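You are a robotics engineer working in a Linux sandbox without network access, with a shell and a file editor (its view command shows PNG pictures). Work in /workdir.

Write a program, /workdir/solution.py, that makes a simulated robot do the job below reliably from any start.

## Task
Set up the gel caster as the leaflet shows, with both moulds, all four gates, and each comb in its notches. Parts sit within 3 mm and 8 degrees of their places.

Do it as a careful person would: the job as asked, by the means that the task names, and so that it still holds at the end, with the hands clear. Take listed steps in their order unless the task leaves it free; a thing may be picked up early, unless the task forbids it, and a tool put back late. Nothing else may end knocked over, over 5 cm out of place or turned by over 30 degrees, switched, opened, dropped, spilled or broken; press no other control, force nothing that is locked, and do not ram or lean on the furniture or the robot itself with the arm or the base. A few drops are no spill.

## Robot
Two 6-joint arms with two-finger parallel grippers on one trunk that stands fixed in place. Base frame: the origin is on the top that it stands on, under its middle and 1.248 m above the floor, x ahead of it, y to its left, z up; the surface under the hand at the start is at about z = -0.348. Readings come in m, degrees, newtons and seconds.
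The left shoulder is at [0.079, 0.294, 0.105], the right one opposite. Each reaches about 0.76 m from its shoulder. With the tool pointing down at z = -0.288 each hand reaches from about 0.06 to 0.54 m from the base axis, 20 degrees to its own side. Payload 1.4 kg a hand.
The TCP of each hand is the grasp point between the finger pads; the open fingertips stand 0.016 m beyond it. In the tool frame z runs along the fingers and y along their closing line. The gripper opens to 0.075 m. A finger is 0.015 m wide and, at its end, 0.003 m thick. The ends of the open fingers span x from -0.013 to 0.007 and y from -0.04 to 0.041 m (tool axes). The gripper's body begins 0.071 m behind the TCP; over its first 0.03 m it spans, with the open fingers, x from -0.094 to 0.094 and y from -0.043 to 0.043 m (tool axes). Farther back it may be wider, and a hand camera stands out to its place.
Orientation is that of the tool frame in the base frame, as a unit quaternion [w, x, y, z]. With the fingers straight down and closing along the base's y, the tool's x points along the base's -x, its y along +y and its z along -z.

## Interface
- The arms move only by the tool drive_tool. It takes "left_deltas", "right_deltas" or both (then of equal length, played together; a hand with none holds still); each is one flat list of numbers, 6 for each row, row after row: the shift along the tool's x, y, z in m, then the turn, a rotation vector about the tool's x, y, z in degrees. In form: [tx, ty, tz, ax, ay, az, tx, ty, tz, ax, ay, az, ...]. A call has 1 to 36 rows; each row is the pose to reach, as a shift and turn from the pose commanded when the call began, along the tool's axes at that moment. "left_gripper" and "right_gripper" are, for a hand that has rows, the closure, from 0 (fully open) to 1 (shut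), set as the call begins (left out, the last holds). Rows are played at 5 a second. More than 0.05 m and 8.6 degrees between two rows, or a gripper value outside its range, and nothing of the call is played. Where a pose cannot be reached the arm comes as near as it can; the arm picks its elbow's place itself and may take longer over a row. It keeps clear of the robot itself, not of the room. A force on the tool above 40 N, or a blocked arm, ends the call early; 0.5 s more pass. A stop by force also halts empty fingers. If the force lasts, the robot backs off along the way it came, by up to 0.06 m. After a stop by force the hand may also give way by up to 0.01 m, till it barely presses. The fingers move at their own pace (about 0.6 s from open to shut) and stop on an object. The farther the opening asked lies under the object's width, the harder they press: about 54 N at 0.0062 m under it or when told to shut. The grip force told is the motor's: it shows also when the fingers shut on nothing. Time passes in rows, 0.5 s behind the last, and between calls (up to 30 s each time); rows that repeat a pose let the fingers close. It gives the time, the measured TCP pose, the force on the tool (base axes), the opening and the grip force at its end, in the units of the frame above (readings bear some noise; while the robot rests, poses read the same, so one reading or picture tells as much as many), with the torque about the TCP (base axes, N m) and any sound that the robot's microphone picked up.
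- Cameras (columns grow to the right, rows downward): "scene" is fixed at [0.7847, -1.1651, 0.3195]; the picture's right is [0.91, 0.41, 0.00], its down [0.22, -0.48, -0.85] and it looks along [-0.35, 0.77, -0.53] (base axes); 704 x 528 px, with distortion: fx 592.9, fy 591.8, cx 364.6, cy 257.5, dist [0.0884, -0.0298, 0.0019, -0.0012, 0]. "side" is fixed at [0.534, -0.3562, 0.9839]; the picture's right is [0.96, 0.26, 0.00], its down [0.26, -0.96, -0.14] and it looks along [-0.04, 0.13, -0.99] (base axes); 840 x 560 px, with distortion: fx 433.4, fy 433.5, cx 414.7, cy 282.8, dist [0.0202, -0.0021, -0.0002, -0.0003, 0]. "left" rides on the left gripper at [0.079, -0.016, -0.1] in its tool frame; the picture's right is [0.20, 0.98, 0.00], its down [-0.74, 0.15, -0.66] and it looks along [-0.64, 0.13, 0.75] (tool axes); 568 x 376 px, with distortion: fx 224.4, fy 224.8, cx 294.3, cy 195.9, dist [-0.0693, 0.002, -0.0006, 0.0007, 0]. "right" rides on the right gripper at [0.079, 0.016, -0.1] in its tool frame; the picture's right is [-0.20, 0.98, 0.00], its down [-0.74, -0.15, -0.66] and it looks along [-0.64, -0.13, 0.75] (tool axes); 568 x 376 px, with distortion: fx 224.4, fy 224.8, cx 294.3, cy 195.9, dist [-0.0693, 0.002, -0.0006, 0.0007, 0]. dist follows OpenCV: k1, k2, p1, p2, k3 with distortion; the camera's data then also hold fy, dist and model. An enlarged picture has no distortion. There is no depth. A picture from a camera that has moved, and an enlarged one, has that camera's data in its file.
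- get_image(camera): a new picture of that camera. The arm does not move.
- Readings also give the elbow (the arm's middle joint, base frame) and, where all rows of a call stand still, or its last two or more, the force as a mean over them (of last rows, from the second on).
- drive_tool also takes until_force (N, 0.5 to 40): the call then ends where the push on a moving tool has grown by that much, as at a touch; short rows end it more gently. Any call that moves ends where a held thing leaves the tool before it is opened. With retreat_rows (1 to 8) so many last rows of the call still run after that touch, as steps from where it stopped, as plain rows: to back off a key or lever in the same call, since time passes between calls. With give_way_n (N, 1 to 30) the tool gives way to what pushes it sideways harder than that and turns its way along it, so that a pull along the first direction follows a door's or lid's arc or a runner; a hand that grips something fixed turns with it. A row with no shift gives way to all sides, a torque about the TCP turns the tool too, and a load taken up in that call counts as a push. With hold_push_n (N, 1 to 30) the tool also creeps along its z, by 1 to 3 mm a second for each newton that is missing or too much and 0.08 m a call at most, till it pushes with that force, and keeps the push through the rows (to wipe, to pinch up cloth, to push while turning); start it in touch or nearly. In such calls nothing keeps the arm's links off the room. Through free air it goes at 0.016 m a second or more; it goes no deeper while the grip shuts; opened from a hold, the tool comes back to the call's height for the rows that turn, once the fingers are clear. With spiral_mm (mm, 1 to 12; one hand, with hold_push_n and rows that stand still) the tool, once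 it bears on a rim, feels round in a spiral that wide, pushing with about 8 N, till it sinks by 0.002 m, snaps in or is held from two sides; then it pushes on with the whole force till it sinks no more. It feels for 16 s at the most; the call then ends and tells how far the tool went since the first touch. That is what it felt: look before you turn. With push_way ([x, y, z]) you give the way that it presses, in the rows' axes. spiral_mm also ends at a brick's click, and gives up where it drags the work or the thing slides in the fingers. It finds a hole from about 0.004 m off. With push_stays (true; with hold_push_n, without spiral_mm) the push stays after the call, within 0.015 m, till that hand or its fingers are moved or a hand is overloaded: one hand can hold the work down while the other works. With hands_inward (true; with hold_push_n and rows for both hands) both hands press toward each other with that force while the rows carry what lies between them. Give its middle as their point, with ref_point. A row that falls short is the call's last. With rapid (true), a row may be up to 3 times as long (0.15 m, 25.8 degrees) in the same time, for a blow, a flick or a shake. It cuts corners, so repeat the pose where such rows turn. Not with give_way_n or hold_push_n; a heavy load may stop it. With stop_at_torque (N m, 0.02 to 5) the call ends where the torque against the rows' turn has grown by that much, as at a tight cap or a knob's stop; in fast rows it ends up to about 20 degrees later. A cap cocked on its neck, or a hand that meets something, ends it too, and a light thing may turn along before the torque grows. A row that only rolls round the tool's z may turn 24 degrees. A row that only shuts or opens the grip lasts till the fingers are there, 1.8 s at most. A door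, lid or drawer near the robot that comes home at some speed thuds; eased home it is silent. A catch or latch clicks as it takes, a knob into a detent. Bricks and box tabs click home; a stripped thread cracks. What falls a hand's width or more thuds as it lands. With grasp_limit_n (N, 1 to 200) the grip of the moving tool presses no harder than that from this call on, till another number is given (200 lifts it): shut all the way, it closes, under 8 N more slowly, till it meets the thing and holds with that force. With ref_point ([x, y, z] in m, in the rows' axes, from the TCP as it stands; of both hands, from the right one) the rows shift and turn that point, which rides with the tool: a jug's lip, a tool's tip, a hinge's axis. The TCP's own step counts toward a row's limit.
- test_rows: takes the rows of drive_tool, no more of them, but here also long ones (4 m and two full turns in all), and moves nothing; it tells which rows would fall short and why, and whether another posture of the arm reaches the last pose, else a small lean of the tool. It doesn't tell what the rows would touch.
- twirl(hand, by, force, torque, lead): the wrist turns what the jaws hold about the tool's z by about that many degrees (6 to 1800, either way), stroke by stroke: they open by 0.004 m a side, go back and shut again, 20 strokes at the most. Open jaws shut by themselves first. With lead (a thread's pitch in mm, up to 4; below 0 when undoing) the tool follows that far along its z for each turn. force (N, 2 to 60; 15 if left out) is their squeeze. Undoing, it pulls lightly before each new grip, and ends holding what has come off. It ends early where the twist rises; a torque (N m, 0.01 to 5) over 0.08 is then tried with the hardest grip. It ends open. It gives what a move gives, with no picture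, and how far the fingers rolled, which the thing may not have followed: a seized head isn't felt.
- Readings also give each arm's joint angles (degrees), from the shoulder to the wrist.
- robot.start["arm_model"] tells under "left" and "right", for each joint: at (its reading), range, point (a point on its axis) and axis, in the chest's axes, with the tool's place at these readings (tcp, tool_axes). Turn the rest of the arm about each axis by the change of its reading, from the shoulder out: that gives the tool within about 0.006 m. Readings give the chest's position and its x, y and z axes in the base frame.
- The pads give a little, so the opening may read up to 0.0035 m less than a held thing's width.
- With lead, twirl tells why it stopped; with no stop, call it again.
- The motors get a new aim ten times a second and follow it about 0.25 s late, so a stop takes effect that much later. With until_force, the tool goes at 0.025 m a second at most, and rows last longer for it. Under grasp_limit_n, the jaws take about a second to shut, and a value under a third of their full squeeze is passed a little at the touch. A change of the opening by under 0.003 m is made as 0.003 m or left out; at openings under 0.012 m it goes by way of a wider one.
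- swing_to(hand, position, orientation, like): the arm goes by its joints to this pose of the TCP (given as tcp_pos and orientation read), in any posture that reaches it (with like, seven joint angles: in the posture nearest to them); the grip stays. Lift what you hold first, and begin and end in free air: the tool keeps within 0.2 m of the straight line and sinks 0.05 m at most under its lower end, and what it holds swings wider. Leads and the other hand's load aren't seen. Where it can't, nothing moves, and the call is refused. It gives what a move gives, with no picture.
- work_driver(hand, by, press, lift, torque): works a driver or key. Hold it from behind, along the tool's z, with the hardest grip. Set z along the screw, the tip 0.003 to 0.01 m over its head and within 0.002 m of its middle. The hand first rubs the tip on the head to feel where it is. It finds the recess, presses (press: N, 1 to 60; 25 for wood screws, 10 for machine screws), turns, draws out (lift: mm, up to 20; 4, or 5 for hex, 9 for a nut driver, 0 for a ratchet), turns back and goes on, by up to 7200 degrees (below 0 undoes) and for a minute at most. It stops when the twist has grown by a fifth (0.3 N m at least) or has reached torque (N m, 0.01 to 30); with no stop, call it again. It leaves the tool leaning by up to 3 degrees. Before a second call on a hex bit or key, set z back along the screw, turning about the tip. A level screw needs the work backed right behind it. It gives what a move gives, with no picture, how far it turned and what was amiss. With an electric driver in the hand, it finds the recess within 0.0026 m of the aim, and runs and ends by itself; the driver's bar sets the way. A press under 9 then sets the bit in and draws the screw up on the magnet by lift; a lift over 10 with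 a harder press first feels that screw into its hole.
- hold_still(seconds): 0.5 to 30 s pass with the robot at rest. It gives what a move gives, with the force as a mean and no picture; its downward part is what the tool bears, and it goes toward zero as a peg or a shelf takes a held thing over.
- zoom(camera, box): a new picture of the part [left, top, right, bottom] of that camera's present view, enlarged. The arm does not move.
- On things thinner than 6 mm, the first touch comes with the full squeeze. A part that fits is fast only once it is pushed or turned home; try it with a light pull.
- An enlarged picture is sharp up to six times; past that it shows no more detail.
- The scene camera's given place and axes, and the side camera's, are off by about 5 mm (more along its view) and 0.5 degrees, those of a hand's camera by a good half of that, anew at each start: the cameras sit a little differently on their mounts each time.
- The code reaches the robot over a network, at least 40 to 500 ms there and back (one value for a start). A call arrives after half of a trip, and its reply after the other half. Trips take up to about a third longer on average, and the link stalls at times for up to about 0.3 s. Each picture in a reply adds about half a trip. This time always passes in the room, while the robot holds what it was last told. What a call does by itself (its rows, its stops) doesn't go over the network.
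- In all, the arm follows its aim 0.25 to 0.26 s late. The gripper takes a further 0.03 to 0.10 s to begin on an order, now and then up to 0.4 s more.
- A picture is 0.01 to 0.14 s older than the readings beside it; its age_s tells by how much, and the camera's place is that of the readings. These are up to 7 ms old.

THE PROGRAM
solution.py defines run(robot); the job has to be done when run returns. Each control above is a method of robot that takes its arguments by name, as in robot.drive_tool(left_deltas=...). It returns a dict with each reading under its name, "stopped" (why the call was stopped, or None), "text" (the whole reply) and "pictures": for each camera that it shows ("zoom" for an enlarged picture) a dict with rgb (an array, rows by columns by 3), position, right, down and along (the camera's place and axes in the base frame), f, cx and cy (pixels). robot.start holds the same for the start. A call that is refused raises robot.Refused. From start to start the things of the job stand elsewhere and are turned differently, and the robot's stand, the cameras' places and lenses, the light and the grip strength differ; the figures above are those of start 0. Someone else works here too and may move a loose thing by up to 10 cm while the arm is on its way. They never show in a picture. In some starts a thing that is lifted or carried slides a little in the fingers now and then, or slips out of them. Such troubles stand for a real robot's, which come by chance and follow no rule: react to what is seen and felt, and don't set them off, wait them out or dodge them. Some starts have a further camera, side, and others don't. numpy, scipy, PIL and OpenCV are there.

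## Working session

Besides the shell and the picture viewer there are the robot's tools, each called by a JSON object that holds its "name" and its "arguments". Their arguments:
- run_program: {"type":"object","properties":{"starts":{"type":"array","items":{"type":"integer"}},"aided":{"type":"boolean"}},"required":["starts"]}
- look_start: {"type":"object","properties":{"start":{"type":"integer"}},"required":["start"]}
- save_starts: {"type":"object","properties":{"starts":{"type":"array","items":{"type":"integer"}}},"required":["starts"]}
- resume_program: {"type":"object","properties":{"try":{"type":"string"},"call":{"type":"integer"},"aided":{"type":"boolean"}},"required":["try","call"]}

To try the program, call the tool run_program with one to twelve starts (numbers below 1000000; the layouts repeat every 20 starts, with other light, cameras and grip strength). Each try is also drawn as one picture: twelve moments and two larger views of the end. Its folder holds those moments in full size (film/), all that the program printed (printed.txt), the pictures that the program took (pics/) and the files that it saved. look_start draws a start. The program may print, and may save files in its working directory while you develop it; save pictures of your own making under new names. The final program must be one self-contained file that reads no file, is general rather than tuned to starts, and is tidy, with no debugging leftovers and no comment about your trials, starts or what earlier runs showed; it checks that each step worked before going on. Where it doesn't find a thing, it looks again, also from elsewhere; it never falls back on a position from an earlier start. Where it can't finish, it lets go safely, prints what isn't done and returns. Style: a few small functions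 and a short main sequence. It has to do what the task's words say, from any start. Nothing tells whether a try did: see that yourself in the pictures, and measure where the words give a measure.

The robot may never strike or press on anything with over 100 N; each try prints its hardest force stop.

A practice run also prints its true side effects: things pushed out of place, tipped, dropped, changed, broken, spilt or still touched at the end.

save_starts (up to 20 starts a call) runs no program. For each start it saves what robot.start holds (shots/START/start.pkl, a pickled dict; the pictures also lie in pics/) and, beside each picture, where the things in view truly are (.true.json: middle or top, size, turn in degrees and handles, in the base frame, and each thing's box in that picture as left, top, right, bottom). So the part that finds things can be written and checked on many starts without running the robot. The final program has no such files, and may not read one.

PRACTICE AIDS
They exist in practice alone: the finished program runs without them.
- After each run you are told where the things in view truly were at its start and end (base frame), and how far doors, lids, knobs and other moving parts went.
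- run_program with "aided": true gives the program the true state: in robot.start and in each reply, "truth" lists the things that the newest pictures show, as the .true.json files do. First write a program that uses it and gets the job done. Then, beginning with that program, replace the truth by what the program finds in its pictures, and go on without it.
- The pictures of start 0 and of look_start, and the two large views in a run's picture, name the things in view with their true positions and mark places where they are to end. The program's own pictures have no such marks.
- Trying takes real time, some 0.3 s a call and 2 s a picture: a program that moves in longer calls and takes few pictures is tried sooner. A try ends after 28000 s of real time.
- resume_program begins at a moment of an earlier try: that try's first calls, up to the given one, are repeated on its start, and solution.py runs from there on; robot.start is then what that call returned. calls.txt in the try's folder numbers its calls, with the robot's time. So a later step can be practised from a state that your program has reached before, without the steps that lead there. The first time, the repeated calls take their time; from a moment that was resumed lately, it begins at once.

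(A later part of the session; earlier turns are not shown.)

```bash
cd /workdir && wc -l main.py && sed -n 1,470p main.py
```

```text
914 main.py
"""Set up the gel caster: two moulds, four gates, four combs."""
import itertools
from collections import namedtuple
from contextlib import suppress

import cv2
import numpy as np
from numpy.linalg import inv, norm
from scipy.ndimage import maximum_filter
from scipy.optimize import linear_sum_assignment
from scipy.spatial import ConvexHull
from scipy.spatial.transform import Rotation

MM, DEG = 0.001, np.pi / 180
UNITS = np.array([MM] * 3 + [DEG] * 3)
MATCH, CLEAR = 0.58, 0.68  # the share of a shape's edges that a picture has to show, and that leaves no doubt
RED = 1.35  # red over green, above which a comb is a fine one


class Trouble(Exception):
    """A step did not work."""


class Dropped(Trouble):
    """A part left the fingers."""


class Lost(Trouble):
    """A thing is not where it was."""


# ---------------------------------------------------------------- poses

def pose(xyz=(0, 0, 0), turn=(0, 0, 0)):
    T = np.eye(4)
    T[:3, :3] = Rotation.from_rotvec(turn).as_matrix()
    T[:3, 3] = xyz
    return T


def at(x=0, y=0, z=0, rx=0, ry=0, rz=0):
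    """A pose from millimetres and degrees."""
    return pose(*np.split(UNITS * (x, y, z, rx, ry, rz), 2))


def twist(T):
    return np.r_[T[:3, 3], Rotation.from_matrix(T[:3, :3]).as_rotvec()]


def gap(a, b):
    """Pose b as seen from pose a, in millimetres and degrees."""
    return twist(inv(a) @ b) / UNITS


def apply(T, points):
    return points @ T[:3, :3].T + T[:3, 3]


def raised(T, height):
    return at(z=height) @ T


def shift(things, motion):
    for thing in things:
        thing.pose = motion @ thing.pose


# ---------------------------------------------------------------- shapes (mm)

class Shape:
    """A union of convex solids, with points sampled along its edges."""

    def __init__(self, solids, step=2.0, rounding=0.0):
        self.rounding = rounding * MM
        solids = [np.array(s, float) * MM for s in solids]
        hulls = [np.unique(ConvexHull(s).equations.round(7) + 0.0, axis=0) for s in solids]
        self.corners = np.vstack(solids)
        self.planes = np.tile([0, 0, 0, -1.0], (len(hulls), max(map(len, hulls)), 1))
        samples = []
        for k, (corners, planes) in enumerate(zip(solids, hulls)):
            self.planes[k, :len(planes)] = planes
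            on = abs(corners @ planes[:, :3].T + planes[:, 3]) < 1e-6
            for i, j in itertools.combinations(range(len(corners)), 2):
                faces, span = planes[on[i] & on[j], :3], corners[j] - corners[i]
                count = round(norm(span) / (step * MM))
                if len(faces) == 2:
                    samples += [[corners[i] + span * (n + 0.5) / count, span / norm(span), *faces]
                                for n in range(count)]
        samples = np.array(samples)
        outward = np.linalg.pinv(samples[:, 2:]) * 0.05 * MM
        filled = sum(self.contains(samples[:, 0] + outward @ side) * 1
                     for side in ((1, 1), (1, -1), (-1, 1)))
        self.edges = samples[filled % 2 == 0]

    def contains(self, points):
        return (self.planes[..., :3] @ points.T + self.planes[..., 3:] < 0).all(1).any(0)

    def outline(self, eye):
        """The edge points, moved out to where the rounded edges are seen from the eye."""
        points, normals = self.edges[:, 0], self.edges[:, 2:]
        facing = (normals * (eye - points)[:, None]).sum(2)
        mix = np.where(facing.prod(1, keepdims=True) < 0, abs(facing[:, ::-1]), 1)
        outward = (normals * mix[..., None]).sum(1)
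        return points + self.rounding * outward / norm(outward, axis=1, keepdims=True)

    def hides(self, points, eye):
        """Which points this shape covers as seen from the eye."""
        start = self.planes[..., :3] @ points.T + self.planes[..., 3:] + 0.02 * MM
        end = (self.planes[..., :3] @ eye + self.planes[..., 3])[..., None]
        with np.errstate(divide="ignore", invalid="ignore"):
            t = start / (start - end)
        enter = np.where(start > 0, np.where(end < 0, t, 2), 0).max(1)
        leave = np.where((start <= 0) & (end > 0), t, 1).min(1)
        return (enter < leave).any(0)


def box(xs, ys, zs):
    return list(itertools.product(xs, ys, zs))


def both(value):
    return -value, value


def notched_wall(xs, length, notches, foot, top):
    """A wall along y with 8 mm deep notches, their mouths chamfered."""
    solids = [box(xs, both(length), (foot, top - 8))]
    ends = [-length, *(y + s for y in notches for s in both(2.85)), length]
    for y0, y1 in zip(ends[::2], ends[1::2]):
        tooth = box(xs, (y0, y1), (top - 8,))
        for y, inward in ((y0, 1.5), (y1, -1.5)):
            free = abs(y) == length
            tooth += box(xs, (y,), (top,)) if free else (
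                box(xs, (y,), (top - 1.5,)) + box(xs, (y + inward,), (top,)))
        solids.append(tooth)
    return solids


def caster_shape():
    solids = [box(both(107.15), (-87.45, 69.35), (3.4, 13.75))]
    for bay, end in itertools.product(both(BAY), both(1)):
        solids.append(box((bay - 30, bay + 30), (end * 50.4, end * 56.3), (13, 16.7)))
        for side in both(1):
            post = [box((34.8, 41), (41.5, 65.5), (13,)) + box((34.8,), (41.5, 65.5), (36.5,))
                    + box((36.3, 41), (41.5, 65.5), (38,))]
            for slot, mouth, far in ((50.7, 49.2, 41.5), (56.3, 57.8, 65.5)):
                post.append(box((29.6, 34.8), (slot, far), (13,)) + box((29.6, 34.8), (slot,), (36.5,))
                            + box((29.6, 34.8), (mouth, far), (38,)))
            solids += [np.array(s) * (side, end, 1) + (bay, 0, 0) for s in post]
    return Shape(solids)


def mould_shape():
    walls = [s for side in both(1) for s in notched_wall((side * 25, side * 29), 50, (-32, 0, 32), 1.2, 30)]
    return Shape([box(both(25), both(50), (1.2, 3.9))] + walls, 1.5)


def rack_shape(top):
    walls = [s for side in both(1) for s in notched_wall((side * 25, side * 30), 80, RACK_SLOTS, 2, top)]
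    return Shape([box(both(35.4), both(84.5), (0.4, 2.7))] + walls)


def finger_shape(side):
    levels = [box((6.5, back), (side * inner, side * outer), (z,)) for z, back, inner, outer in
              ((15.5, -5.15, -0.15, 2.88), (-11.3, -29, 0.74, 7.45), (-46.5, -59.4, 2.94, 21.8), (-70, -60, 3, 24))]
    return Shape([a + b for a, b in zip(levels, levels[1:])], 1.0)


BAY, RACK_SLOTS = 56, (-66, -22, 22, 66)
SHAPES = {
    "caster": caster_shape(),
    "mould": mould_shape(),
    "gate": Shape([box(both(34), both(2.35), (1.6, 32.4)) + box(both(32.4), both(2.35), (0, 34))], 1.0),
    "fine comb": Shape([box(both(36.2), both(1.7), (0.8, 27.2))], 1.0, 0.8),
    "gate rack": rack_shape(20),
    "comb rack": rack_shape(32),
    "finger+": finger_shape(1),
    "finger-": finger_shape(-1),
}
SHAPES["coarse comb"] = SHAPES["fine comb"]
TINTS = {  # weights of log red, green and blue that make a thing stand out from the tray
    "caster": (-1.8, 1.8, 0),
    "mould": (1, 0, -1),
    "gate": (-0.5, -0.5, -0.5),
    "fine comb": (1.3, -1.3, 0),
    "coarse comb": (0.7, 0.7, 0.7),
}


class Thing:
    def __init__(self, kind, T):
        self.kind, self.shape, self.pose = kind, SHAPES[kind], T
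        self.height = (self.shape.corners[:, 2].max() + self.shape.rounding) / MM
        self.thickness, self.opening = (58, 75) if kind == "mould" else (5, 23)
        self.base = self


# ---------------------------------------------------------------- seeing

class View:
    """A picture without distortion, and the pose of its camera."""

    def __init__(self, picture):
        self.rgb, self.f = picture["rgb"], picture["f"]
        self.centre = np.array([picture["cx"], picture["cy"]])
        if "dist" in picture:
            K, square = (np.array([[self.f, 0, picture["cx"]], [0, fy, picture["cy"]], [0, 0, 1]])
                         for fy in (picture["fy"], self.f))
            self.rgb = cv2.undistort(self.rgb, K, np.array(picture["dist"], float), None, square)
        self.size = np.array(self.rgb.shape[1::-1])
        axes = np.array([picture[k] for k in ("right", "down", "along")]).T
        self.pose = pose(picture["position"], Rotation.from_matrix(axes).as_rotvec())
        self.tone = cv2.GaussianBlur(10 * np.sqrt(self.rgb.astype(np.float32) + 4), (0, 0), 0.8)

    def project(self, points):
        local = apply(inv(self.pose), points)
        return self.f * local[..., :2] / np.maximum(local[..., 2:], 1e-3) + self.centre

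    def shows(self, points, cover):
        """Indices of the points that lie in the picture and are not covered."""
        pixels = self.project(points)
        keep = np.flatnonzero(((pixels > 3) & (pixels < self.size - 4)).all(1))
        for thing in cover:
            back = inv(thing.pose)
            keep = keep[~thing.shape.hides(apply(back, points[keep]), apply(back, self.pose[:3, 3]))]
        return keep

    def edges(self, things, cover=()):
        """The things' visible edge points and their directions, in the room."""
        points = np.vstack([apply(t.pose, t.shape.outline((inv(t.pose) @ self.pose)[:3, 3])) for t in things])
        ways = np.vstack([t.shape.edges[:, 1] @ t.pose[:3, :3].T for t in things])
        keep = self.shows(points, [*things, *cover])
        return points[keep], ways[keep]

    def trace(self, points, ways):
        """Where edge points fall in the picture, and the unit normals of their edges."""
        pixels = self.project(points)
        along = self.project(points + 1e-4 * ways) - pixels
        along /= norm(along, axis=1, keepdims=True) + 1e-12
        return pixels, along[:, ::-1] * (-1, 1)

    def redness(self, comb, cover):
        """How red a comb's bar looks: about 1 for a white one, 2 for a red one."""
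        points = apply(comb.pose, np.array(box(range(-32, 33, 4), (0,), (20, 23, 26))) * MM)
        pixels = self.project(points[self.shows(points, cover)])
        if len(pixels) < 5:
            return RED
        red, green, _ = sample(np.float32(self.rgb), pixels[None])[0].T + 8
        return np.percentile(red / green, 70)

    def edge_maps(self):
        """How much each pixel stands out as an edge, for eight directions."""
        smooth = cv2.GaussianBlur(self.tone, (0, 0), 1.0)
        du, dv = (cv2.Sobel(smooth, -1, *d) / 8 for d in ((1, 0), (0, 1)))
        slopes = [norm(du * np.cos(a) + dv * np.sin(a), axis=2) for a in np.arange(8) * np.pi / 8]
        maps = []
        for k in range(8):
            edge = np.maximum(slopes[k] - 0.7 * slopes[k - 4], 0).astype(np.float32)
            edge = cv2.GaussianBlur(edge / (edge + 1.5), (0, 0), 2.0)
            maps.append(np.pad((edge - cv2.blur(edge, (31, 31)))[1:-1, 1:-1], 1))
        return np.array(maps)

    def offsets(self, pixels, across, blur):
        """Distance along each normal to the picture's edges nearby, and how sure it is."""
        steps = np.arange(-int(3 * blur) - 4, int(3 * blur) + 5)
        line = pixels[:, None] + steps[:, None] * across[:, None]
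        along = (across[:, ::-1] * (-1, 1))[:, None]
        tone = sum(sample(self.tone, line + s * along) for s in range(-2, 3)) / 5
        slope = norm(tone[:, 2:] - tone[:, :-2], axis=2) / 2
        a, b, c = slope[:, :-2], slope[:, 1:-1], slope[:, 2:]
        where = steps[2:-2] + 0.5 * (a - c) / np.minimum(a - 2 * b + c, -1e-6)
        weight = ((b > a) & (b >= c) & (b > 0.9)) * b / (b + 3) * np.exp(-0.5 * (where / blur) ** 2)
        total = weight.sum(1)
        return (weight * where).sum(1) / (total + 1e-9), total / (total + 0.15)


def sample(image, pixels):
    u, v = np.moveaxis(pixels.astype(np.float32), -1, 0)
    return cv2.remap(image, u, v, cv2.INTER_LINEAR, borderMode=cv2.BORDER_REPLICATE)


def fit(view, things, cover, frame, spread, start=np.eye(4)):
    """The rigid motion that lays the things' edges on the picture's, and the share that match.

    spread tells how far (mm, degrees) they may be off along and about the axes of frame.
    """
    stiff = np.diag((UNITS * spread) ** -2.0)
    motion, score = start, 0.0
    for blur in np.geomspace(4, 1, 4):
        points, ways = view.edges([Thing(t.kind, motion @ t.pose) for t in things], cover)
        if len(points) < 20:
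            return start, 0.0
        for _ in range(3):
            pixels, across = view.trace(points, ways)
            offset, sure = view.offsets(pixels, across, blur)
            nudges = [frame @ pose(*np.split(e, 2)) @ inv(frame) for e in 1e-6 * np.eye(6)]
            J = np.array([((view.project(apply(n, points)) - pixels) * across).sum(1) for n in nudges]) * 1e6
            weighted = J * sure / (3 * blur ** 2)
            pull = weighted @ offset - stiff @ twist(inv(frame) @ motion @ frame)
            step = frame @ pose(*np.split(np.linalg.solve(weighted @ J.T + stiff, pull), 2)) @ inv(frame)
            motion, points, ways = step @ motion, apply(step, points), ways @ step[:3, :3].T
            score = sure.mean()
    return motion, score


def sweep(view, points, frame, axes, vote, count):
    """The motions on a grid (mm, degrees, in frame) whose points get the best vote, with that vote."""
    grid = np.stack(np.meshgrid(*axes, indexing="ij"), -1)
    moves, local = (grid * UNITS).reshape(-1, 6), np.float32(apply(inv(frame), points).T)
    eye, votes = inv(view.pose) @ frame, []
    for batch in np.array_split(moves, 1 + len(moves) * len(points) // 300000):
        turns = np.float32(eye[:3, :3] @ Rotation.from_rotvec(batch[:, 3:]).as_matrix())
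        x, y, z = np.moveaxis(turns @ local + np.float32(apply(eye, batch[:, :3]))[..., None], 1, 0)
        scale = np.float32(view.f) / np.maximum(z, 1e-3)
        votes.append(vote(*(np.clip(w * scale + np.float32(c + 0.5), 0, n - 1).astype(np.int32)
                            for w, c, n in zip((x, y), view.centre, view.size))))
    votes = np.concatenate(votes).reshape(grid.shape[:-1])
    best = votes.max(-1)
    peaks = sorted(map(tuple, np.argwhere(best == maximum_filter(best, 5))), key=lambda n: -best[n])
    return [(frame @ at(*grid[n][votes[n].argmax()]) @ inv(frame), best[n]) for n in peaks[:count]]


def guesses(view, things, cover, frame, reach, count):
    """The motions within reach (mm, degrees, in frame) that best lay the edges on the picture's."""
    points, ways = (a[::1 + len(a) // 300] for a in view.edges(things, cover))
    if len(points) < 20:
        return []
    pixels, across = view.trace(points, ways)
    axes = []
    for limit, way in zip(reach, np.eye(6)):
        pace = norm(view.project(apply(frame @ at(*way) @ inv(frame), points)) - pixels, axis=1).mean()
        half = round(limit * pace / 4)
        axes.append(np.linspace(-limit, limit, 2 * half + 1) if half else [0])
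    maps, bins = view.edge_maps(), np.round(np.arctan2(*across.T[::-1]) * 8 / np.pi).astype(int) % 8
    return [motion for motion, _ in sweep(view, points, frame, axes, lambda u, v: maps[bins, v, u].mean(1), count)]


def probes(thing, margin):
    """Round a thing's outline: points inside it, low and high, and outside it, low and high."""
    low, high = thing.shape.corners.min(0), thing.shape.corners.max(0)
    if thing.kind == "caster":
        high[2] = 14 * MM
    middle, half = (low + high) / 2, (high - low) / 2
    ring = [(1, 0), (0.7, 1), (0.7, -1)] if half[1] < 5 * MM else [
        (x, y * side) for side in both(1) for x, y in ((1, 0.25), (1, 0.75), (0.25, 1), (0.75, 1))]
    ring = np.vstack([ring, -np.array(ring)])
    inward = np.minimum(0.6 * margin, half[:2])
    layers = [np.c_[ring * half[:2] + np.trunc(ring) * out, np.full(len(ring), z * half[2])]
              for out, z in ((-inward, 0), (-inward, 0.6), (0.9 * margin, -1), (0.9 * margin, 1))]
    return apply(thing.pose, middle + np.stack(layers, 1))


def spot(view, things, frame, reach, turns, count):
    """The motions within reach (mm, in frame) that put the things on patches of their colour, with their vote."""
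    things, step = [t for t in things if t.kind in TINTS], 16 if reach[2] else 8
    blur = max(0.6, 2 * MM * view.f / norm(frame[:3, 3] - view.pose[:3, 3]))
    tints = cv2.GaussianBlur(np.log(view.rgb + np.float32(8)), (0, 0), blur) @ np.float32([TINTS[t.kind] for t in things]).T
    points = [probes(t, step * MM) for t in things]
    layer = np.repeat(np.arange(len(things)), [4 * len(p) for p in points])

    def contrast(u, v):
        a, b, c, d = np.moveaxis(tints[v, u, layer].reshape(len(u), -1, 4), 2, 0)
        return np.clip(np.minimum(a, b) - np.minimum(c, d), -1, 1).mean(1)

    axes = [np.arange(-limit, limit + 1, step) for limit in reach] + [[0], [0], turns]
    return sweep(view, np.vstack(points).reshape(-1, 3), frame, axes, contrast, count)


def search(view, things, cover, frame, spread, reach, count=5):
    """Like fit, from where the things are and from the best few guesses."""
    return best_fit(fit(view, things, cover, frame, spread, start)
                    for start in [np.eye(4), *guesses(view, things, cover, frame, reach, count)])


def best_fit(fits):
    return max(fits, key=lambda found: found[1])


def fit_lean(view, part, cover):
    """Fit one part that stands in notches, where it may lean."""
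    return search(view, [part], cover, part.pose @ at(z=3), (1.5, 0.5, 0.5, 3, 0.7, 1), (0, 0, 0, 12, 0, 0), 2)


def refine(view, things, cover, motion, score):
    """Where the fit of a base is doubtful, let each of its parts lean, and keep that if it matches better."""
    if score > CLEAR:
        return motion, score
    trial = [Thing(t.kind, motion @ t.pose) for t in things]
    for part in trial[1:]:
        shift([part], fit_lean(view, part, [*cover, *(t for t in trial if t is not part)])[0])
    nudge, better = fit(view, trial, cover, pose(trial[0].pose[:3, 3]), [2] * 3 + [0.7] * 3)
    if better < max(MATCH, score) + 0.03:
        return motion, score
    for thing, tried in zip(things, trial):
        thing.pose = inv(motion) @ tried.pose
    return nudge @ motion, better


class Camera:
    """A fixed camera. Things are given as a base followed by what sits in it."""

    tilt = 0.3  # degrees by which it may lean unnoticed

    def __init__(self, robot, name):
        self.robot, self.name, self.lens = robot, name, View(robot.start["pictures"][name])
        self.pose, self.eye = self.lens.pose, np.eye(4)

    def cover(self):
        return []

    def picture(self, area):
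        corners = np.round(np.tile(self.lens.size, 2) * area).astype(int).tolist()
        view = View(self.robot.zoom(camera=self.name, box=corners)["pictures"]["zoom"])
        view.pose = self.pose @ self.eye
        return view

    def close_up(self, point):
        """A picture round a point, at about 1.4 pixels a millimetre."""
        x, y, z = apply(inv(self.pose @ self.eye), point)
        half = np.clip(self.lens.f * MM / z / 1.4, 1 / 6, 1) / 2
        centre = np.clip((self.lens.f * np.array([x, y]) / z + self.lens.centre) / self.lens.size, half, 1 - half)
        return self.picture(np.r_[centre - half, centre + half])

    def settle(self, view, things, motion, level):
        """Share out a fitted motion: tilt and height are the camera's error, the rest is where the things are."""
        pivot, upright = pose(self.pose[:3, 3]), Rotation.align_vectors([[0, 0, 1]], [motion[:3, 2]])[0]
        error = pivot @ pose(turn=upright.as_rotvec()) @ inv(pivot)
        if level is not None:
            error = raised(error, level - (error @ motion @ things[0].pose)[2, 3] / MM)
        shift([self, view], error)
        shift(things, error @ motion)
        self.tilt = min(self.tilt, 0.7)

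    def sightings(self, things, level):
        """Likely poses of a base in front of the robot, each with its weight; views from above count more."""
        view, middle = self.picture((0, 0, 1, 1)), at(370, 0, -200 if level is None else level)
        shift(things, middle @ inv(things[0].pose))
        found, reach = [], (220, 400, 300) if level is None else (250, 550, 0)
        for motion, vote in spot(view, things, middle, reach, range(0, 360, 10), 5):
            ray = abs(view.pose - motion @ middle)[:3, 3]
            found.append((vote * (ray[2] / norm(ray)) ** 1.5, self, motion @ middle))
        return found

    def confirm(self, things, guess, level):
        """Check a likely pose of a base by its edges, either way round, and take it if they match."""
        view, frame, fits = self.close_up(guess[:3, 3]), pose(guess[:3, 3]), []
        for turn in (0, 180):
            shift(things, guess @ at(rz=turn) @ inv(things[0].pose))
            motion, score = search(view, things, self.cover(), frame, (30, 30, 30, self.tilt, self.tilt, 8),
                                   (55, 55, 70 if level is None else 0, 0, 0, 10))
            fits.append((motion, score, things[0].pose))
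        motion, score, start = best_fit(fits)
        shift(things, start @ inv(things[0].pose))
        motion, score = refine(view, things, self.cover(), motion, score)
        shift(things, motion)
        combs = sorted((t for t in things if t.kind.endswith("comb")), key=lambda t: view.redness(t, self.cover()))
        for comb, kind in zip(combs, sorted(t.kind for t in combs)):
            comb.kind = kind
        if score < MATCH or spot(view, things, frame, (0, 0, 0), [0], 1)[0][1] < 0.35:
            return False
        shift(things, inv(motion))
        self.settle(view, things, motion, level)
        return True


# ---------------------------------------------------------------- the arms

class Hand(Camera):
    """One arm with its camera. Its pose is the reading, corrected by what the camera last saw."""
```

```bash
cd /workdir && sed -n 470,1000p main.py
```

```text
    tilt = 4
    AHEAD = (0.27, 0.08, 0.77, 0.6)  # the part of the camera's view that shows the fingers' work
    SLACK = np.array([0.4, 0.8, 0.8, 1.4, 1.2, 1.2]) * DEG  # the play that friction gives each joint

    def __init__(self, robot, name):
        self.robot, self.name, self.lens, self.reply = robot, name, View(robot.start["pictures"][name]), robot.start
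        self.side = 1 if name == "left" else -1
        self.shift, self.turn = np.zeros(3), np.eye(3)
        self.home = self.read
        self.eye = inv(self.home) @ self.lens.pose
        self.held, self.calibrated = None, False
        model = {key: np.array(value) for key, value in robot.start["arm_model"][name].items()}
        real = norm(model["axis"], axis=1) > 0.5
        self.axes = model["axis"][real] / norm(model["axis"][real], axis=1, keepdims=True)
        self.pivots = model["point"][real] + robot.start["chest position"]
        self.zero, self.limits = model["at"][real] * DEG, model["range"][real] * DEG

    @property
    def read(self):
        w, *xyz = self.reply[self.name + "_orientation"]
        return pose(self.reply[self.name + "_tcp_pos"], Rotation.from_quat([*xyz, w]).as_rotvec())

    @property
    def pose(self):
        T = self.read
        T[:3, :3], T[:3, 3] = self.turn @ T[:3, :3], T[:3, 3] + self.shift
        return T

    @pose.setter
    def pose(self, T):
        self.shift, self.turn = T[:3, 3] - self.read[:3, 3], T[:3, :3] @ self.read[:3, :3].T

    @property
    def width(self):
        return self.reply[self.name + "_grip_width"] / MM

    def as_read(self, T):
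        T = T.copy()
        T[:3, :3], T[:3, 3] = self.turn.T @ T[:3, :3], T[:3, 3] - self.shift
        return T

    def forward(self, angles):
        """The tool's pose as it would read at these joint angles, and the Jacobian there."""
        turns = Rotation.from_rotvec(self.axes * (angles - self.zero)[:, None]).as_matrix()
        T, pivots, axes = np.eye(4), [], []
        for pivot, axis, turn in zip(self.pivots, self.axes, turns):
            pivots.append(apply(T, pivot))
            axes.append(T[:3, :3] @ axis)
            T[:3] = T[:3] @ np.r_[np.c_[turn, pivot - turn @ pivot], [[0, 0, 0, 1]]]
        T = T @ self.home
        return T, np.c_[np.cross(axes, T[:3, 3] - pivots), axes].T

    def solve(self, goal):
        """Joint angles for a pose, or None."""
        goal, angles = self.as_read(goal), self.limits.mean(1) * (0, 1, 1, 1, 1, 0) + (0, 0.6, 0, 0.6, 0, 0)
        for _ in range(25):
            T, J = self.forward(angles)
            miss = np.r_[goal[:3, 3] - T[:3, 3], twist(goal @ inv(T))[3:]]
            if norm(miss) < 1e-4:
                return angles if ((self.limits[:, 0] < angles) & (angles < self.limits[:, 1])).all() else None
            step = np.linalg.solve(J.T @ J + 1e-5 * np.eye(6), J.T @ miss)
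            angles = angles + step / max(1, norm(step) / 0.5)
        return None

    def room(self, goal):
        """Degrees left to the nearest joint limit at a pose; a stretched elbow counts as less."""
        angles = self.solve(goal)
        if angles is None:
            return -90
        return min(*(angles - self.limits[:, 0]) / DEG, *(self.limits[:, 1] - angles) / DEG, 0.4 * (angles[2] / DEG - 14))

    def drive(self, path, **options):
        """Play poses as rows, the last one twice."""
        rows = [gap(self.read, T) * (MM, MM, MM, 1, 1, 1) for T in [*path, path[-1]]]
        self.reply = self.robot.drive_tool(**{self.name + "_deltas": np.ravel(rows).tolist()}, **options)
        if self.held and (self.width < self.held.thickness - 3 or "left the tool" in str(self.reply["stopped"])):
            raise Dropped(f"the {self.held.kind} slipped out of the {self.name} hand")

    def line(self, end, speed):
        """Poses that lead smoothly to an end as it would read, or as far toward it as one call goes."""
        way = gap(self.read, end)
        rows = max(norm(way[:3]) / speed, norm(way[3:]) / 4.5, 1)
        way, count = way * min(1, 28 / rows), min(28, int(rows + 0.99))
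        return [self.read @ at(*way * (1 - np.cos(np.pi * n / count)) / 2) for n in range(1, count + 1)]

    def step(self, goal, speed=20):
        """Go straight to a pose, at about so many millimetres a row."""
        self.drive(self.line(self.as_read(goal), speed))

    def ease(self, goal):
        """Come down to a pose with each joint turning one set way, so friction acts alike each time."""
        angles = self.solve(goal)
        if angles is None:
            return self.step(goal, 8)
        down = np.linalg.solve(self.forward(angles)[1], [0, 0, -10 * MM, 0, 0, 0])
        back = np.where(down > -0.3 * DEG, 1, -1) * np.clip(abs(down), self.SLACK, 4 * DEG)
        path = [self.forward(angles - share * back)[0] for share in (1, 0.7, 0.45, 0.25, 0.1, 0)]
        self.drive(self.line(path[0], 15) + path)

    def move(self, goal, speed=20):
        """Step to a pose till the hand is there; a wide turn goes round the way that the joints allow."""
        ends = [self.solve(T) for T in (self.pose, goal)]
        if norm(gap(self.pose, goal)[3:]) > 120 and not any(angles is None for angles in ends):
            halfway = self.forward(np.mean(ends, 0))[0]
            halfway[:3, 3] = (self.read + self.as_read(goal))[:3, 3] / 2
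            self.drive(self.line(halfway, speed))
        for _ in range(4):
            self.step(goal, speed)
            miss = gap(self.pose, goal)
            if norm(miss[:3]) < 12 and norm(miss[3:]) < 4:
                return
        raise Trouble(f"the {self.name} hand does not get where it should")

    def open(self, width, force=200):
        self.drive([self.read], **{self.name + "_gripper": 1 - width / 75}, grasp_limit_n=force)

    def fingers(self):
        return [Thing("finger" + sign, self.pose @ at(y=side * self.width / 2))
                for sign, side in (("+", 1), ("-", -1))]

    def load(self):
        """The held part, where it is now."""
        self.held.pose = self.pose @ self.grip
        return self.held

    def cover(self):
        return self.fingers() + ([self.load()] if self.held else [])

    def calibrate(self):
        """Find the camera's place on the hand from the open fingers, unless that is known."""
        if self.calibrated:
            return
        view = self.picture((0.33, 0.3, 0.71, 0.68))
        motion, score = search(view, self.fingers(), (), self.pose, [3] * 3 + [0.3] * 3, (12, 10, 12, 0, 0, 0), 8)
        if score > MATCH:
            self.eye, self.calibrated = inv(self.pose) @ inv(motion) @ view.pose, score > CLEAR

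    def orient(self, view, things, arriving):
        """Place a base with what sits in it and the hand relative to each other; tell how well they match."""
        fits = [] if arriving else [fit(view, things, self.cover(), pose(self.pose[:3, 3]), [2] * 3 + [0.7] * 3)]
        for reach in [(50, 50, z, 0, 0, 8) for z in (6, 24)] if arriving else [(15, 15, 6, 0, 0, 3)]:
            if not fits or fits[-1][1] < CLEAR:
                fits.append(search(view, things, self.cover(), pose(things[0].pose[:3, 3]), [15] * 3 + [4] * 3, reach))
        motion, score = refine(view, things, self.cover(), *best_fit(fits))
        if score > MATCH:
            self.settle(view, things, motion, things[0].pose[2, 3] / MM)
        return score

    def inspect(self, view, cover):
        """Measure how the held part sits in the fingers: as it was taken, slid down and tipped, or any way."""
        part, cover = Thing(self.held.kind, self.pose @ self.taken), [*cover, *self.fingers()]
        pinch = part.pose @ grasp(part, 0, 0) @ at(z=8)
        firm = fit(view, [part], cover, pinch, (1, 0.3, 1, 0.4, 0.7, 0.4))
        slid = search(view, [part], cover, pinch, (1.2, 0.3, 4, 0.4, 3, 0.4), (0, 0, 12, 0, 18, 0), 3)
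        free = search(view, [part], cover, pinch, (3, 0.4, 4, 0.4, 3, 0.4), (8, 0, 12, 0, 18, 0), 3)
        _, _, down, _, tip, _ = gap(pinch, slid[0] @ pinch)
        favour = 0.01 if down > 2.3 or abs(tip) > 4 else -0.03
        motion, score = best_fit([firm, (slid[0], slid[1] + favour), (free[0], free[1] - 0.04)])
        self.grip = inv(self.pose) @ motion @ part.pose
        return score


# ---------------------------------------------------------------- handling

SEATS = [("mould", at(x, 0, 14)) for x in both(BAY)]
SEATS += [("gate", at(x, y, 17)) for x in both(BAY) for y in both(53.5)]
SEATS += [("coarse comb", at(-BAY, 32, 36)), ("fine comb", at(-BAY, 0, 36)),
          ("fine comb", at(BAY, 32, 36)), ("coarse comb", at(BAY, 0, 36))]
KIT = [("caster", [], 0), ("gate rack", ["gate"] * 4, 11), ("comb rack", ["coarse comb", "fine comb"] * 2, 23),
       ("mould", [], 0), ("mould", [], 0)]
SEATED = (2.6, 2, 2, 6, 4, 4)  # how far a part may be off its seat (mm, degrees)
Move = namedtuple("Move", "cost hand part grip number seat")


def cost(move):
    return move.cost


def grasp(part, turn, lean):
    """The tool's pose on a part: across a mould's walls, or on a plate's faces."""
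    across = 90 if part.kind == "mould" else 0
    return at(z=part.height - 10, rz=across + turn) @ at(ry=180 + lean) @ at(z=-8)


class Job:
    def __init__(self, robot):
        self.hands = [Hand(robot, "left"), Hand(robot, "right")]
        self.cameras = self.hands + [Camera(robot, name) for name in ("side", "scene") if name in robot.start["pictures"]]
        self.caster, self.level, self.things, self.seated = None, None, [], {}

    def group(self, base):
        return [base] + [t for t in self.things if t.base is base and t is not base]

    def lookouts(self):
        """Cameras to search with: all as they stand, then the hands' from other places."""
        yield self.cameras
        for x, hand in itertools.product((280, 340), self.hands):
            other = self.hands[hand is self.hands[0]]
            self.travel(other, at(x, other.side * 220, 130, ry=175))
            self.travel(hand, at(x, hand.side * 40, 130, ry=175))
            yield self.hands

    def find(self, things):
        """Search the robot's reach for a base with what sits in it."""
        base = things[0]
        others = [t for t in self.things if t is not base and (t.base is t or t.kind == base.kind)]
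        for cameras in self.lookouts():
            sightings = [s for camera in cameras for s in camera.sightings(things, self.level)
                         if all(norm(gap(t.pose, s[2])[:3]) > 50 for t in others)]
            for _, camera, guess in sorted(sightings, key=lambda s: -s[0])[:4]:
                if camera.confirm(things, guess, self.level):
                    return
        raise Trouble(f"the {base.kind} is nowhere to be seen")

    def survey(self):
        """Find the caster, and on its level the moulds and the two racks."""
        for hand in self.hands:
            hand.calibrate()
        for kind, parts, foot in KIT:
            things = [Thing(kind, at())] + [Thing(part, at(0, y, foot)) for part, y in zip(parts, RACK_SLOTS)]
            for thing in things:
                thing.base = things[0]
            self.find(things)
            self.things += things
            self.caster = self.things[0]
            self.level = self.caster.pose[2, 3] / MM

    def plan(self, part, number):
        """The move of a part to a seat that leaves the joints room with the least lean."""
        kind, seat = SEATS[number]
        moves = [Move(1e3, None, part, None, number, seat)]
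        for hand, turn, flip in itertools.product(self.hands, (0, 180), (0, 180)):
            goal = self.caster.pose @ seat @ at(rz=flip)
            if part.kind != kind or abs(gap(part.pose, goal)[5]) > 120:
                continue
            way = norm(part.pose[:2, 3] - goal[:2, 3]) + norm(part.pose[:2, 3] - hand.pivots[0, :2])
            for lean in range(-5, -35, -5):
                grip = grasp(part, turn, lean)
                room = min(hand.room(raised(T @ grip, lift)) for T in (part.pose, goal) for lift in (-12, 60))
                moves.append(Move(max(0, 14 - room) * 5 - lean + 10 * way, hand, part, grip, number, seat @ at(rz=flip)))
                if room > 14:
                    break
        return min(moves, key=cost)

    def free_seats(self, stage):
        return [n for n, (kind, _) in enumerate(SEATS) if stage in kind and n not in self.seated]

    def choose(self, stage):
        """Share out a stage's parts among its free seats, hardest first; a far seat is filled from a nearer one."""
        parts = [t for t in self.things if t.kind.endswith(stage) and t not in self.seated.values()]
        plans = [[self.plan(part, n) for part in parts] for n in self.free_seats(stage)]
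        pairs = zip(*linear_sum_assignment([[move.cost ** 2 for move in row] for row in plans]))
        moves = sorted((plans[i][j] for i, j in pairs), key=cost)
        best = far = moves[-1]
        strays = [move for move in moves if move.part.base is self.caster]
        if strays:
            best = strays[0]
        elif far.cost > 42:
            options = [moves[0]]
            for n, part in self.seated.items():
                relay = self.plan(part, far.number)
                options.append(relay._replace(cost=10 + max(relay.cost, self.plan(far.part, n).cost)))
            best = min(options, key=cost)
        if best.cost > 110:
            raise Trouble(f"no hand reaches a {stage} and its place")
        return best

    def travel(self, hand, goal):
        """Go up, across over all the things, and down to a pose. Long climbs keep well off the robot's stand."""
        floor = -1000 if self.level is None else self.level + (115 if hand.held else 95)
        start, end = (raised(T, max(0, floor - T[2, 3] / MM)) for T in (hand.pose, goal))
        low, high = sorted((start, end), key=lambda T: T[2, 3])
        if norm(gap(hand.pose, start)) > 5:
            hand.move(start, 15)
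        if (high - low)[2, 3] > 100 * MM and low[0, 3] < 300 * MM:
            hand.move(at(320 - low[0, 3] / MM) @ low, 25)
        hand.move(end, 25)
        if norm(gap(end, goal)) > 10:
            hand.step(goal, 15)

    def park(self, hand):
        """Wait high over this hand's end of the kit."""
        goal = at(320, self.caster.pose[1, 3] / MM + hand.side * 320, max(self.level + 150, 100), ry=180)
        if norm(gap(hand.pose, goal)[:3]) > 60:
            self.travel(hand, goal)

    def look(self, hand, base, arriving=False):
        """Place the hand by a base and what sits in it, and the held part in the hand."""
        view, things = hand.picture(hand.AHEAD), self.group(base)
        if hand.orient(view, things, arriving) < MATCH:
            raise Lost(base)
        if hand.held:
            hand.inspect(view, things)
        return view

    def measure(self, hand, view, part):
        """Fit one part that stands in a base; tell how well it matches."""
        cover = [t for t in self.group(part.base) if t is not part] + hand.fingers()
        motion, score = fit_lean(view, part, cover)
        if score < MATCH:
            motion, score = search(view, [part], cover, part.pose @ at(z=10), (4, 4, 8, 4, 8, 4), (8, 8, 14, 0, 20, 0))
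        if score > MATCH:
            shift([part], motion)
        return score

    def pick(self, hand, part, grip):
        mould = part.kind == "mould"
        hand.open(part.opening)
        self.travel(hand, raised(part.pose @ grip, 55))
        hand.calibrate()
        view = self.look(hand, part.base, arriving=True)
        if "comb" in part.kind and (view.redness(part, hand.cover()) > RED) != (part.kind == "fine comb"):
            raise Lost(part.base)
        for _ in range(4):
            hand.ease(raised(part.pose @ grip, 26))
            self.look(hand, part.base)
            if (abs(gap(raised(part.pose @ grip, 26), hand.pose)) < (4, 2.5, 4, 2, 2, 2)).all():
                break
        for attempt in range(4):
            hand.ease(part.pose @ grip) if attempt else hand.step(part.pose @ grip, 6)
            view = self.look(hand, part.base)
            if part.base is not part:
                self.measure(hand, view, part)
            miss = gap(part.pose @ grip, hand.pose)
            if (abs(miss) < (3, 3 if mould else 1.5, 2.5, 1.5, 2, 1.5)).all():
                break
        hand.open(0, 20 if mould else 35)
        if abs(hand.width - part.thickness) > 3:
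            hand.open(part.opening)
            raise Lost(part.base)
        x, _, z, _, ry, _ = gap(part.pose @ grip, hand.pose)
        hand.origin = part.base, part.pose
        hand.held, part.base = part, None
        self.seated = {n: other for n, other in self.seated.items() if other is not part}
        hand.grip = hand.taken = inv(grip @ at(x, 0, z, 0, ry, 0))
        hand.step(raised(hand.pose, 30), 8)

    def miss(self, hand, seat, lift=0):
        """From the held part to a height over its seat."""
        return gap(hand.load().pose, raised(self.caster.pose @ seat, lift))

    def insert(self, hand, seat):
        """Line the held part up over its seat and lower it in; tell whether it went home."""
        for _ in range(6):
            hand.ease(raised(self.caster.pose @ seat, 28.5) @ inv(hand.grip))
            self.look(hand, self.caster)
            if (abs(self.miss(hand, seat, 28.5)) < (1, 1, 2.5, 1.5, 2, 1)).all():
                break
        captive = 7 if hand.held.kind == "gate" else 4.5
        for lift in (20.5, 13, 5.5, -2.5):
            grip, share = hand.grip, self.miss(hand, seat, lift) * (0.6, 0.6, 1, 0.5, 0.3, 0.5)
            hand.step(hand.load().pose @ at(*share) @ inv(grip), 3)
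            self.look(hand, self.caster)
            height, tipped = -self.miss(hand, seat)[2], abs(gap(grip, hand.grip)[4]) > 4
            if height > captive and (height > lift + 4 or tipped):
                return False
        return True

    def place(self, hand, seat):
        """Bring the held part into its seat; after two jams, try a little to either end."""
        self.travel(hand, raised(self.caster.pose @ seat, 50) @ inv(hand.grip))
        self.look(hand, self.caster, arriving=True)
        for aside in (0, 0, 1.5, -1.5, 0, 3, -3):
            if self.insert(hand, seat @ (at(y=aside) if hand.held.kind == "mould" else at(x=aside))):
                return
            hand.step(raised(hand.pose, self.miss(hand, seat, 36)[2]), 6)
            self.look(hand, self.caster)
        raise Trouble(f"the {hand.held.kind} does not go in")

    def release(self, hand, base, where):
        """Open, rise, and find the part that was held: it should stand at a pose in a base."""
        part, hand.held = hand.held, None
        part.base, part.pose = base, where
        hand.open(part.opening)
        hand.step(raised(hand.pose, max(0, 30 + (where @ inv(hand.grip) - hand.pose)[2, 3] / MM)), 8)
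        for again in (False, True):
            if again:
                self.travel(hand, raised(part.pose @ inv(hand.grip), 55))
            view = hand.picture(hand.AHEAD)
            if hand.orient(view, self.group(base), again) > MATCH and self.measure(hand, view, part) > MATCH:
                return
        part.base = part
        raise Lost(part)

    def carry(self, move):
        """Make one move and check it. A part that slips is looked for at the nearer end of its way."""
        _, hand, part, grip, number, seat = move
        try:
            if not hand.held:
                self.park(self.hands[hand is self.hands[0]])
                self.pick(hand, part, grip)
            self.place(hand, seat)
            ends = []
        except Dropped:
            ends = [hand.origin]
        ends.append((self.caster, self.caster.pose @ seat))
        self.release(hand, *min(ends, key=lambda end: norm(gap(end[1], hand.load().pose)[:2])))
        if (abs(gap(self.caster.pose @ seat, part.pose)) < SEATED).all():
            self.seated[number] = part

    def find_again(self, hand, base):
        """Rise over where a base was, and search for it."""
        x, y, _ = base.pose[:3, 3] / MM
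        self.travel(hand, at(np.clip(x, 310, 340), y, min(self.level + 180, 130), ry=175))
        self.find(self.group(base))

    def fill(self, stage):
        """Put in all the parts of one kind."""
        move = None
        for _ in range(12):
            if not move or not move.hand.held:
                move = self.choose(stage)
            try:
                self.carry(move)
            except Lost as lost:
                self.find_again(move.hand, *lost.args)
            if not self.free_seats(stage):
                return
        raise Trouble(f"the {stage}s keep going astray")

    def withdraw(self, hand):
        """Set down what the hand still holds where it came from, and get clear."""
        if hand.held:
            part, hand.held = hand.held, None
            self.travel(hand, raised(hand.origin[1] @ inv(hand.grip), 40))
            hand.ease(hand.origin[1] @ inv(hand.grip))
            hand.open(part.opening)
        if self.caster:
            self.park(hand)


def run(robot):
    job = Job(robot)
    try:
        job.survey()
        for stage in ("mould", "gate", "comb"):
            job.fill(stage)
    except (Trouble, robot.Refused) as trouble:
        print(f"Stopped: {trouble}.")
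    for hand in job.hands:
        with suppress(Trouble, robot.Refused):
            job.withdraw(hand)
    missing = [SEATS[n][0] for n in job.free_seats("")]
    print("Not in place: " + ", ".join(missing) if missing else "The gel caster is set up.")
```

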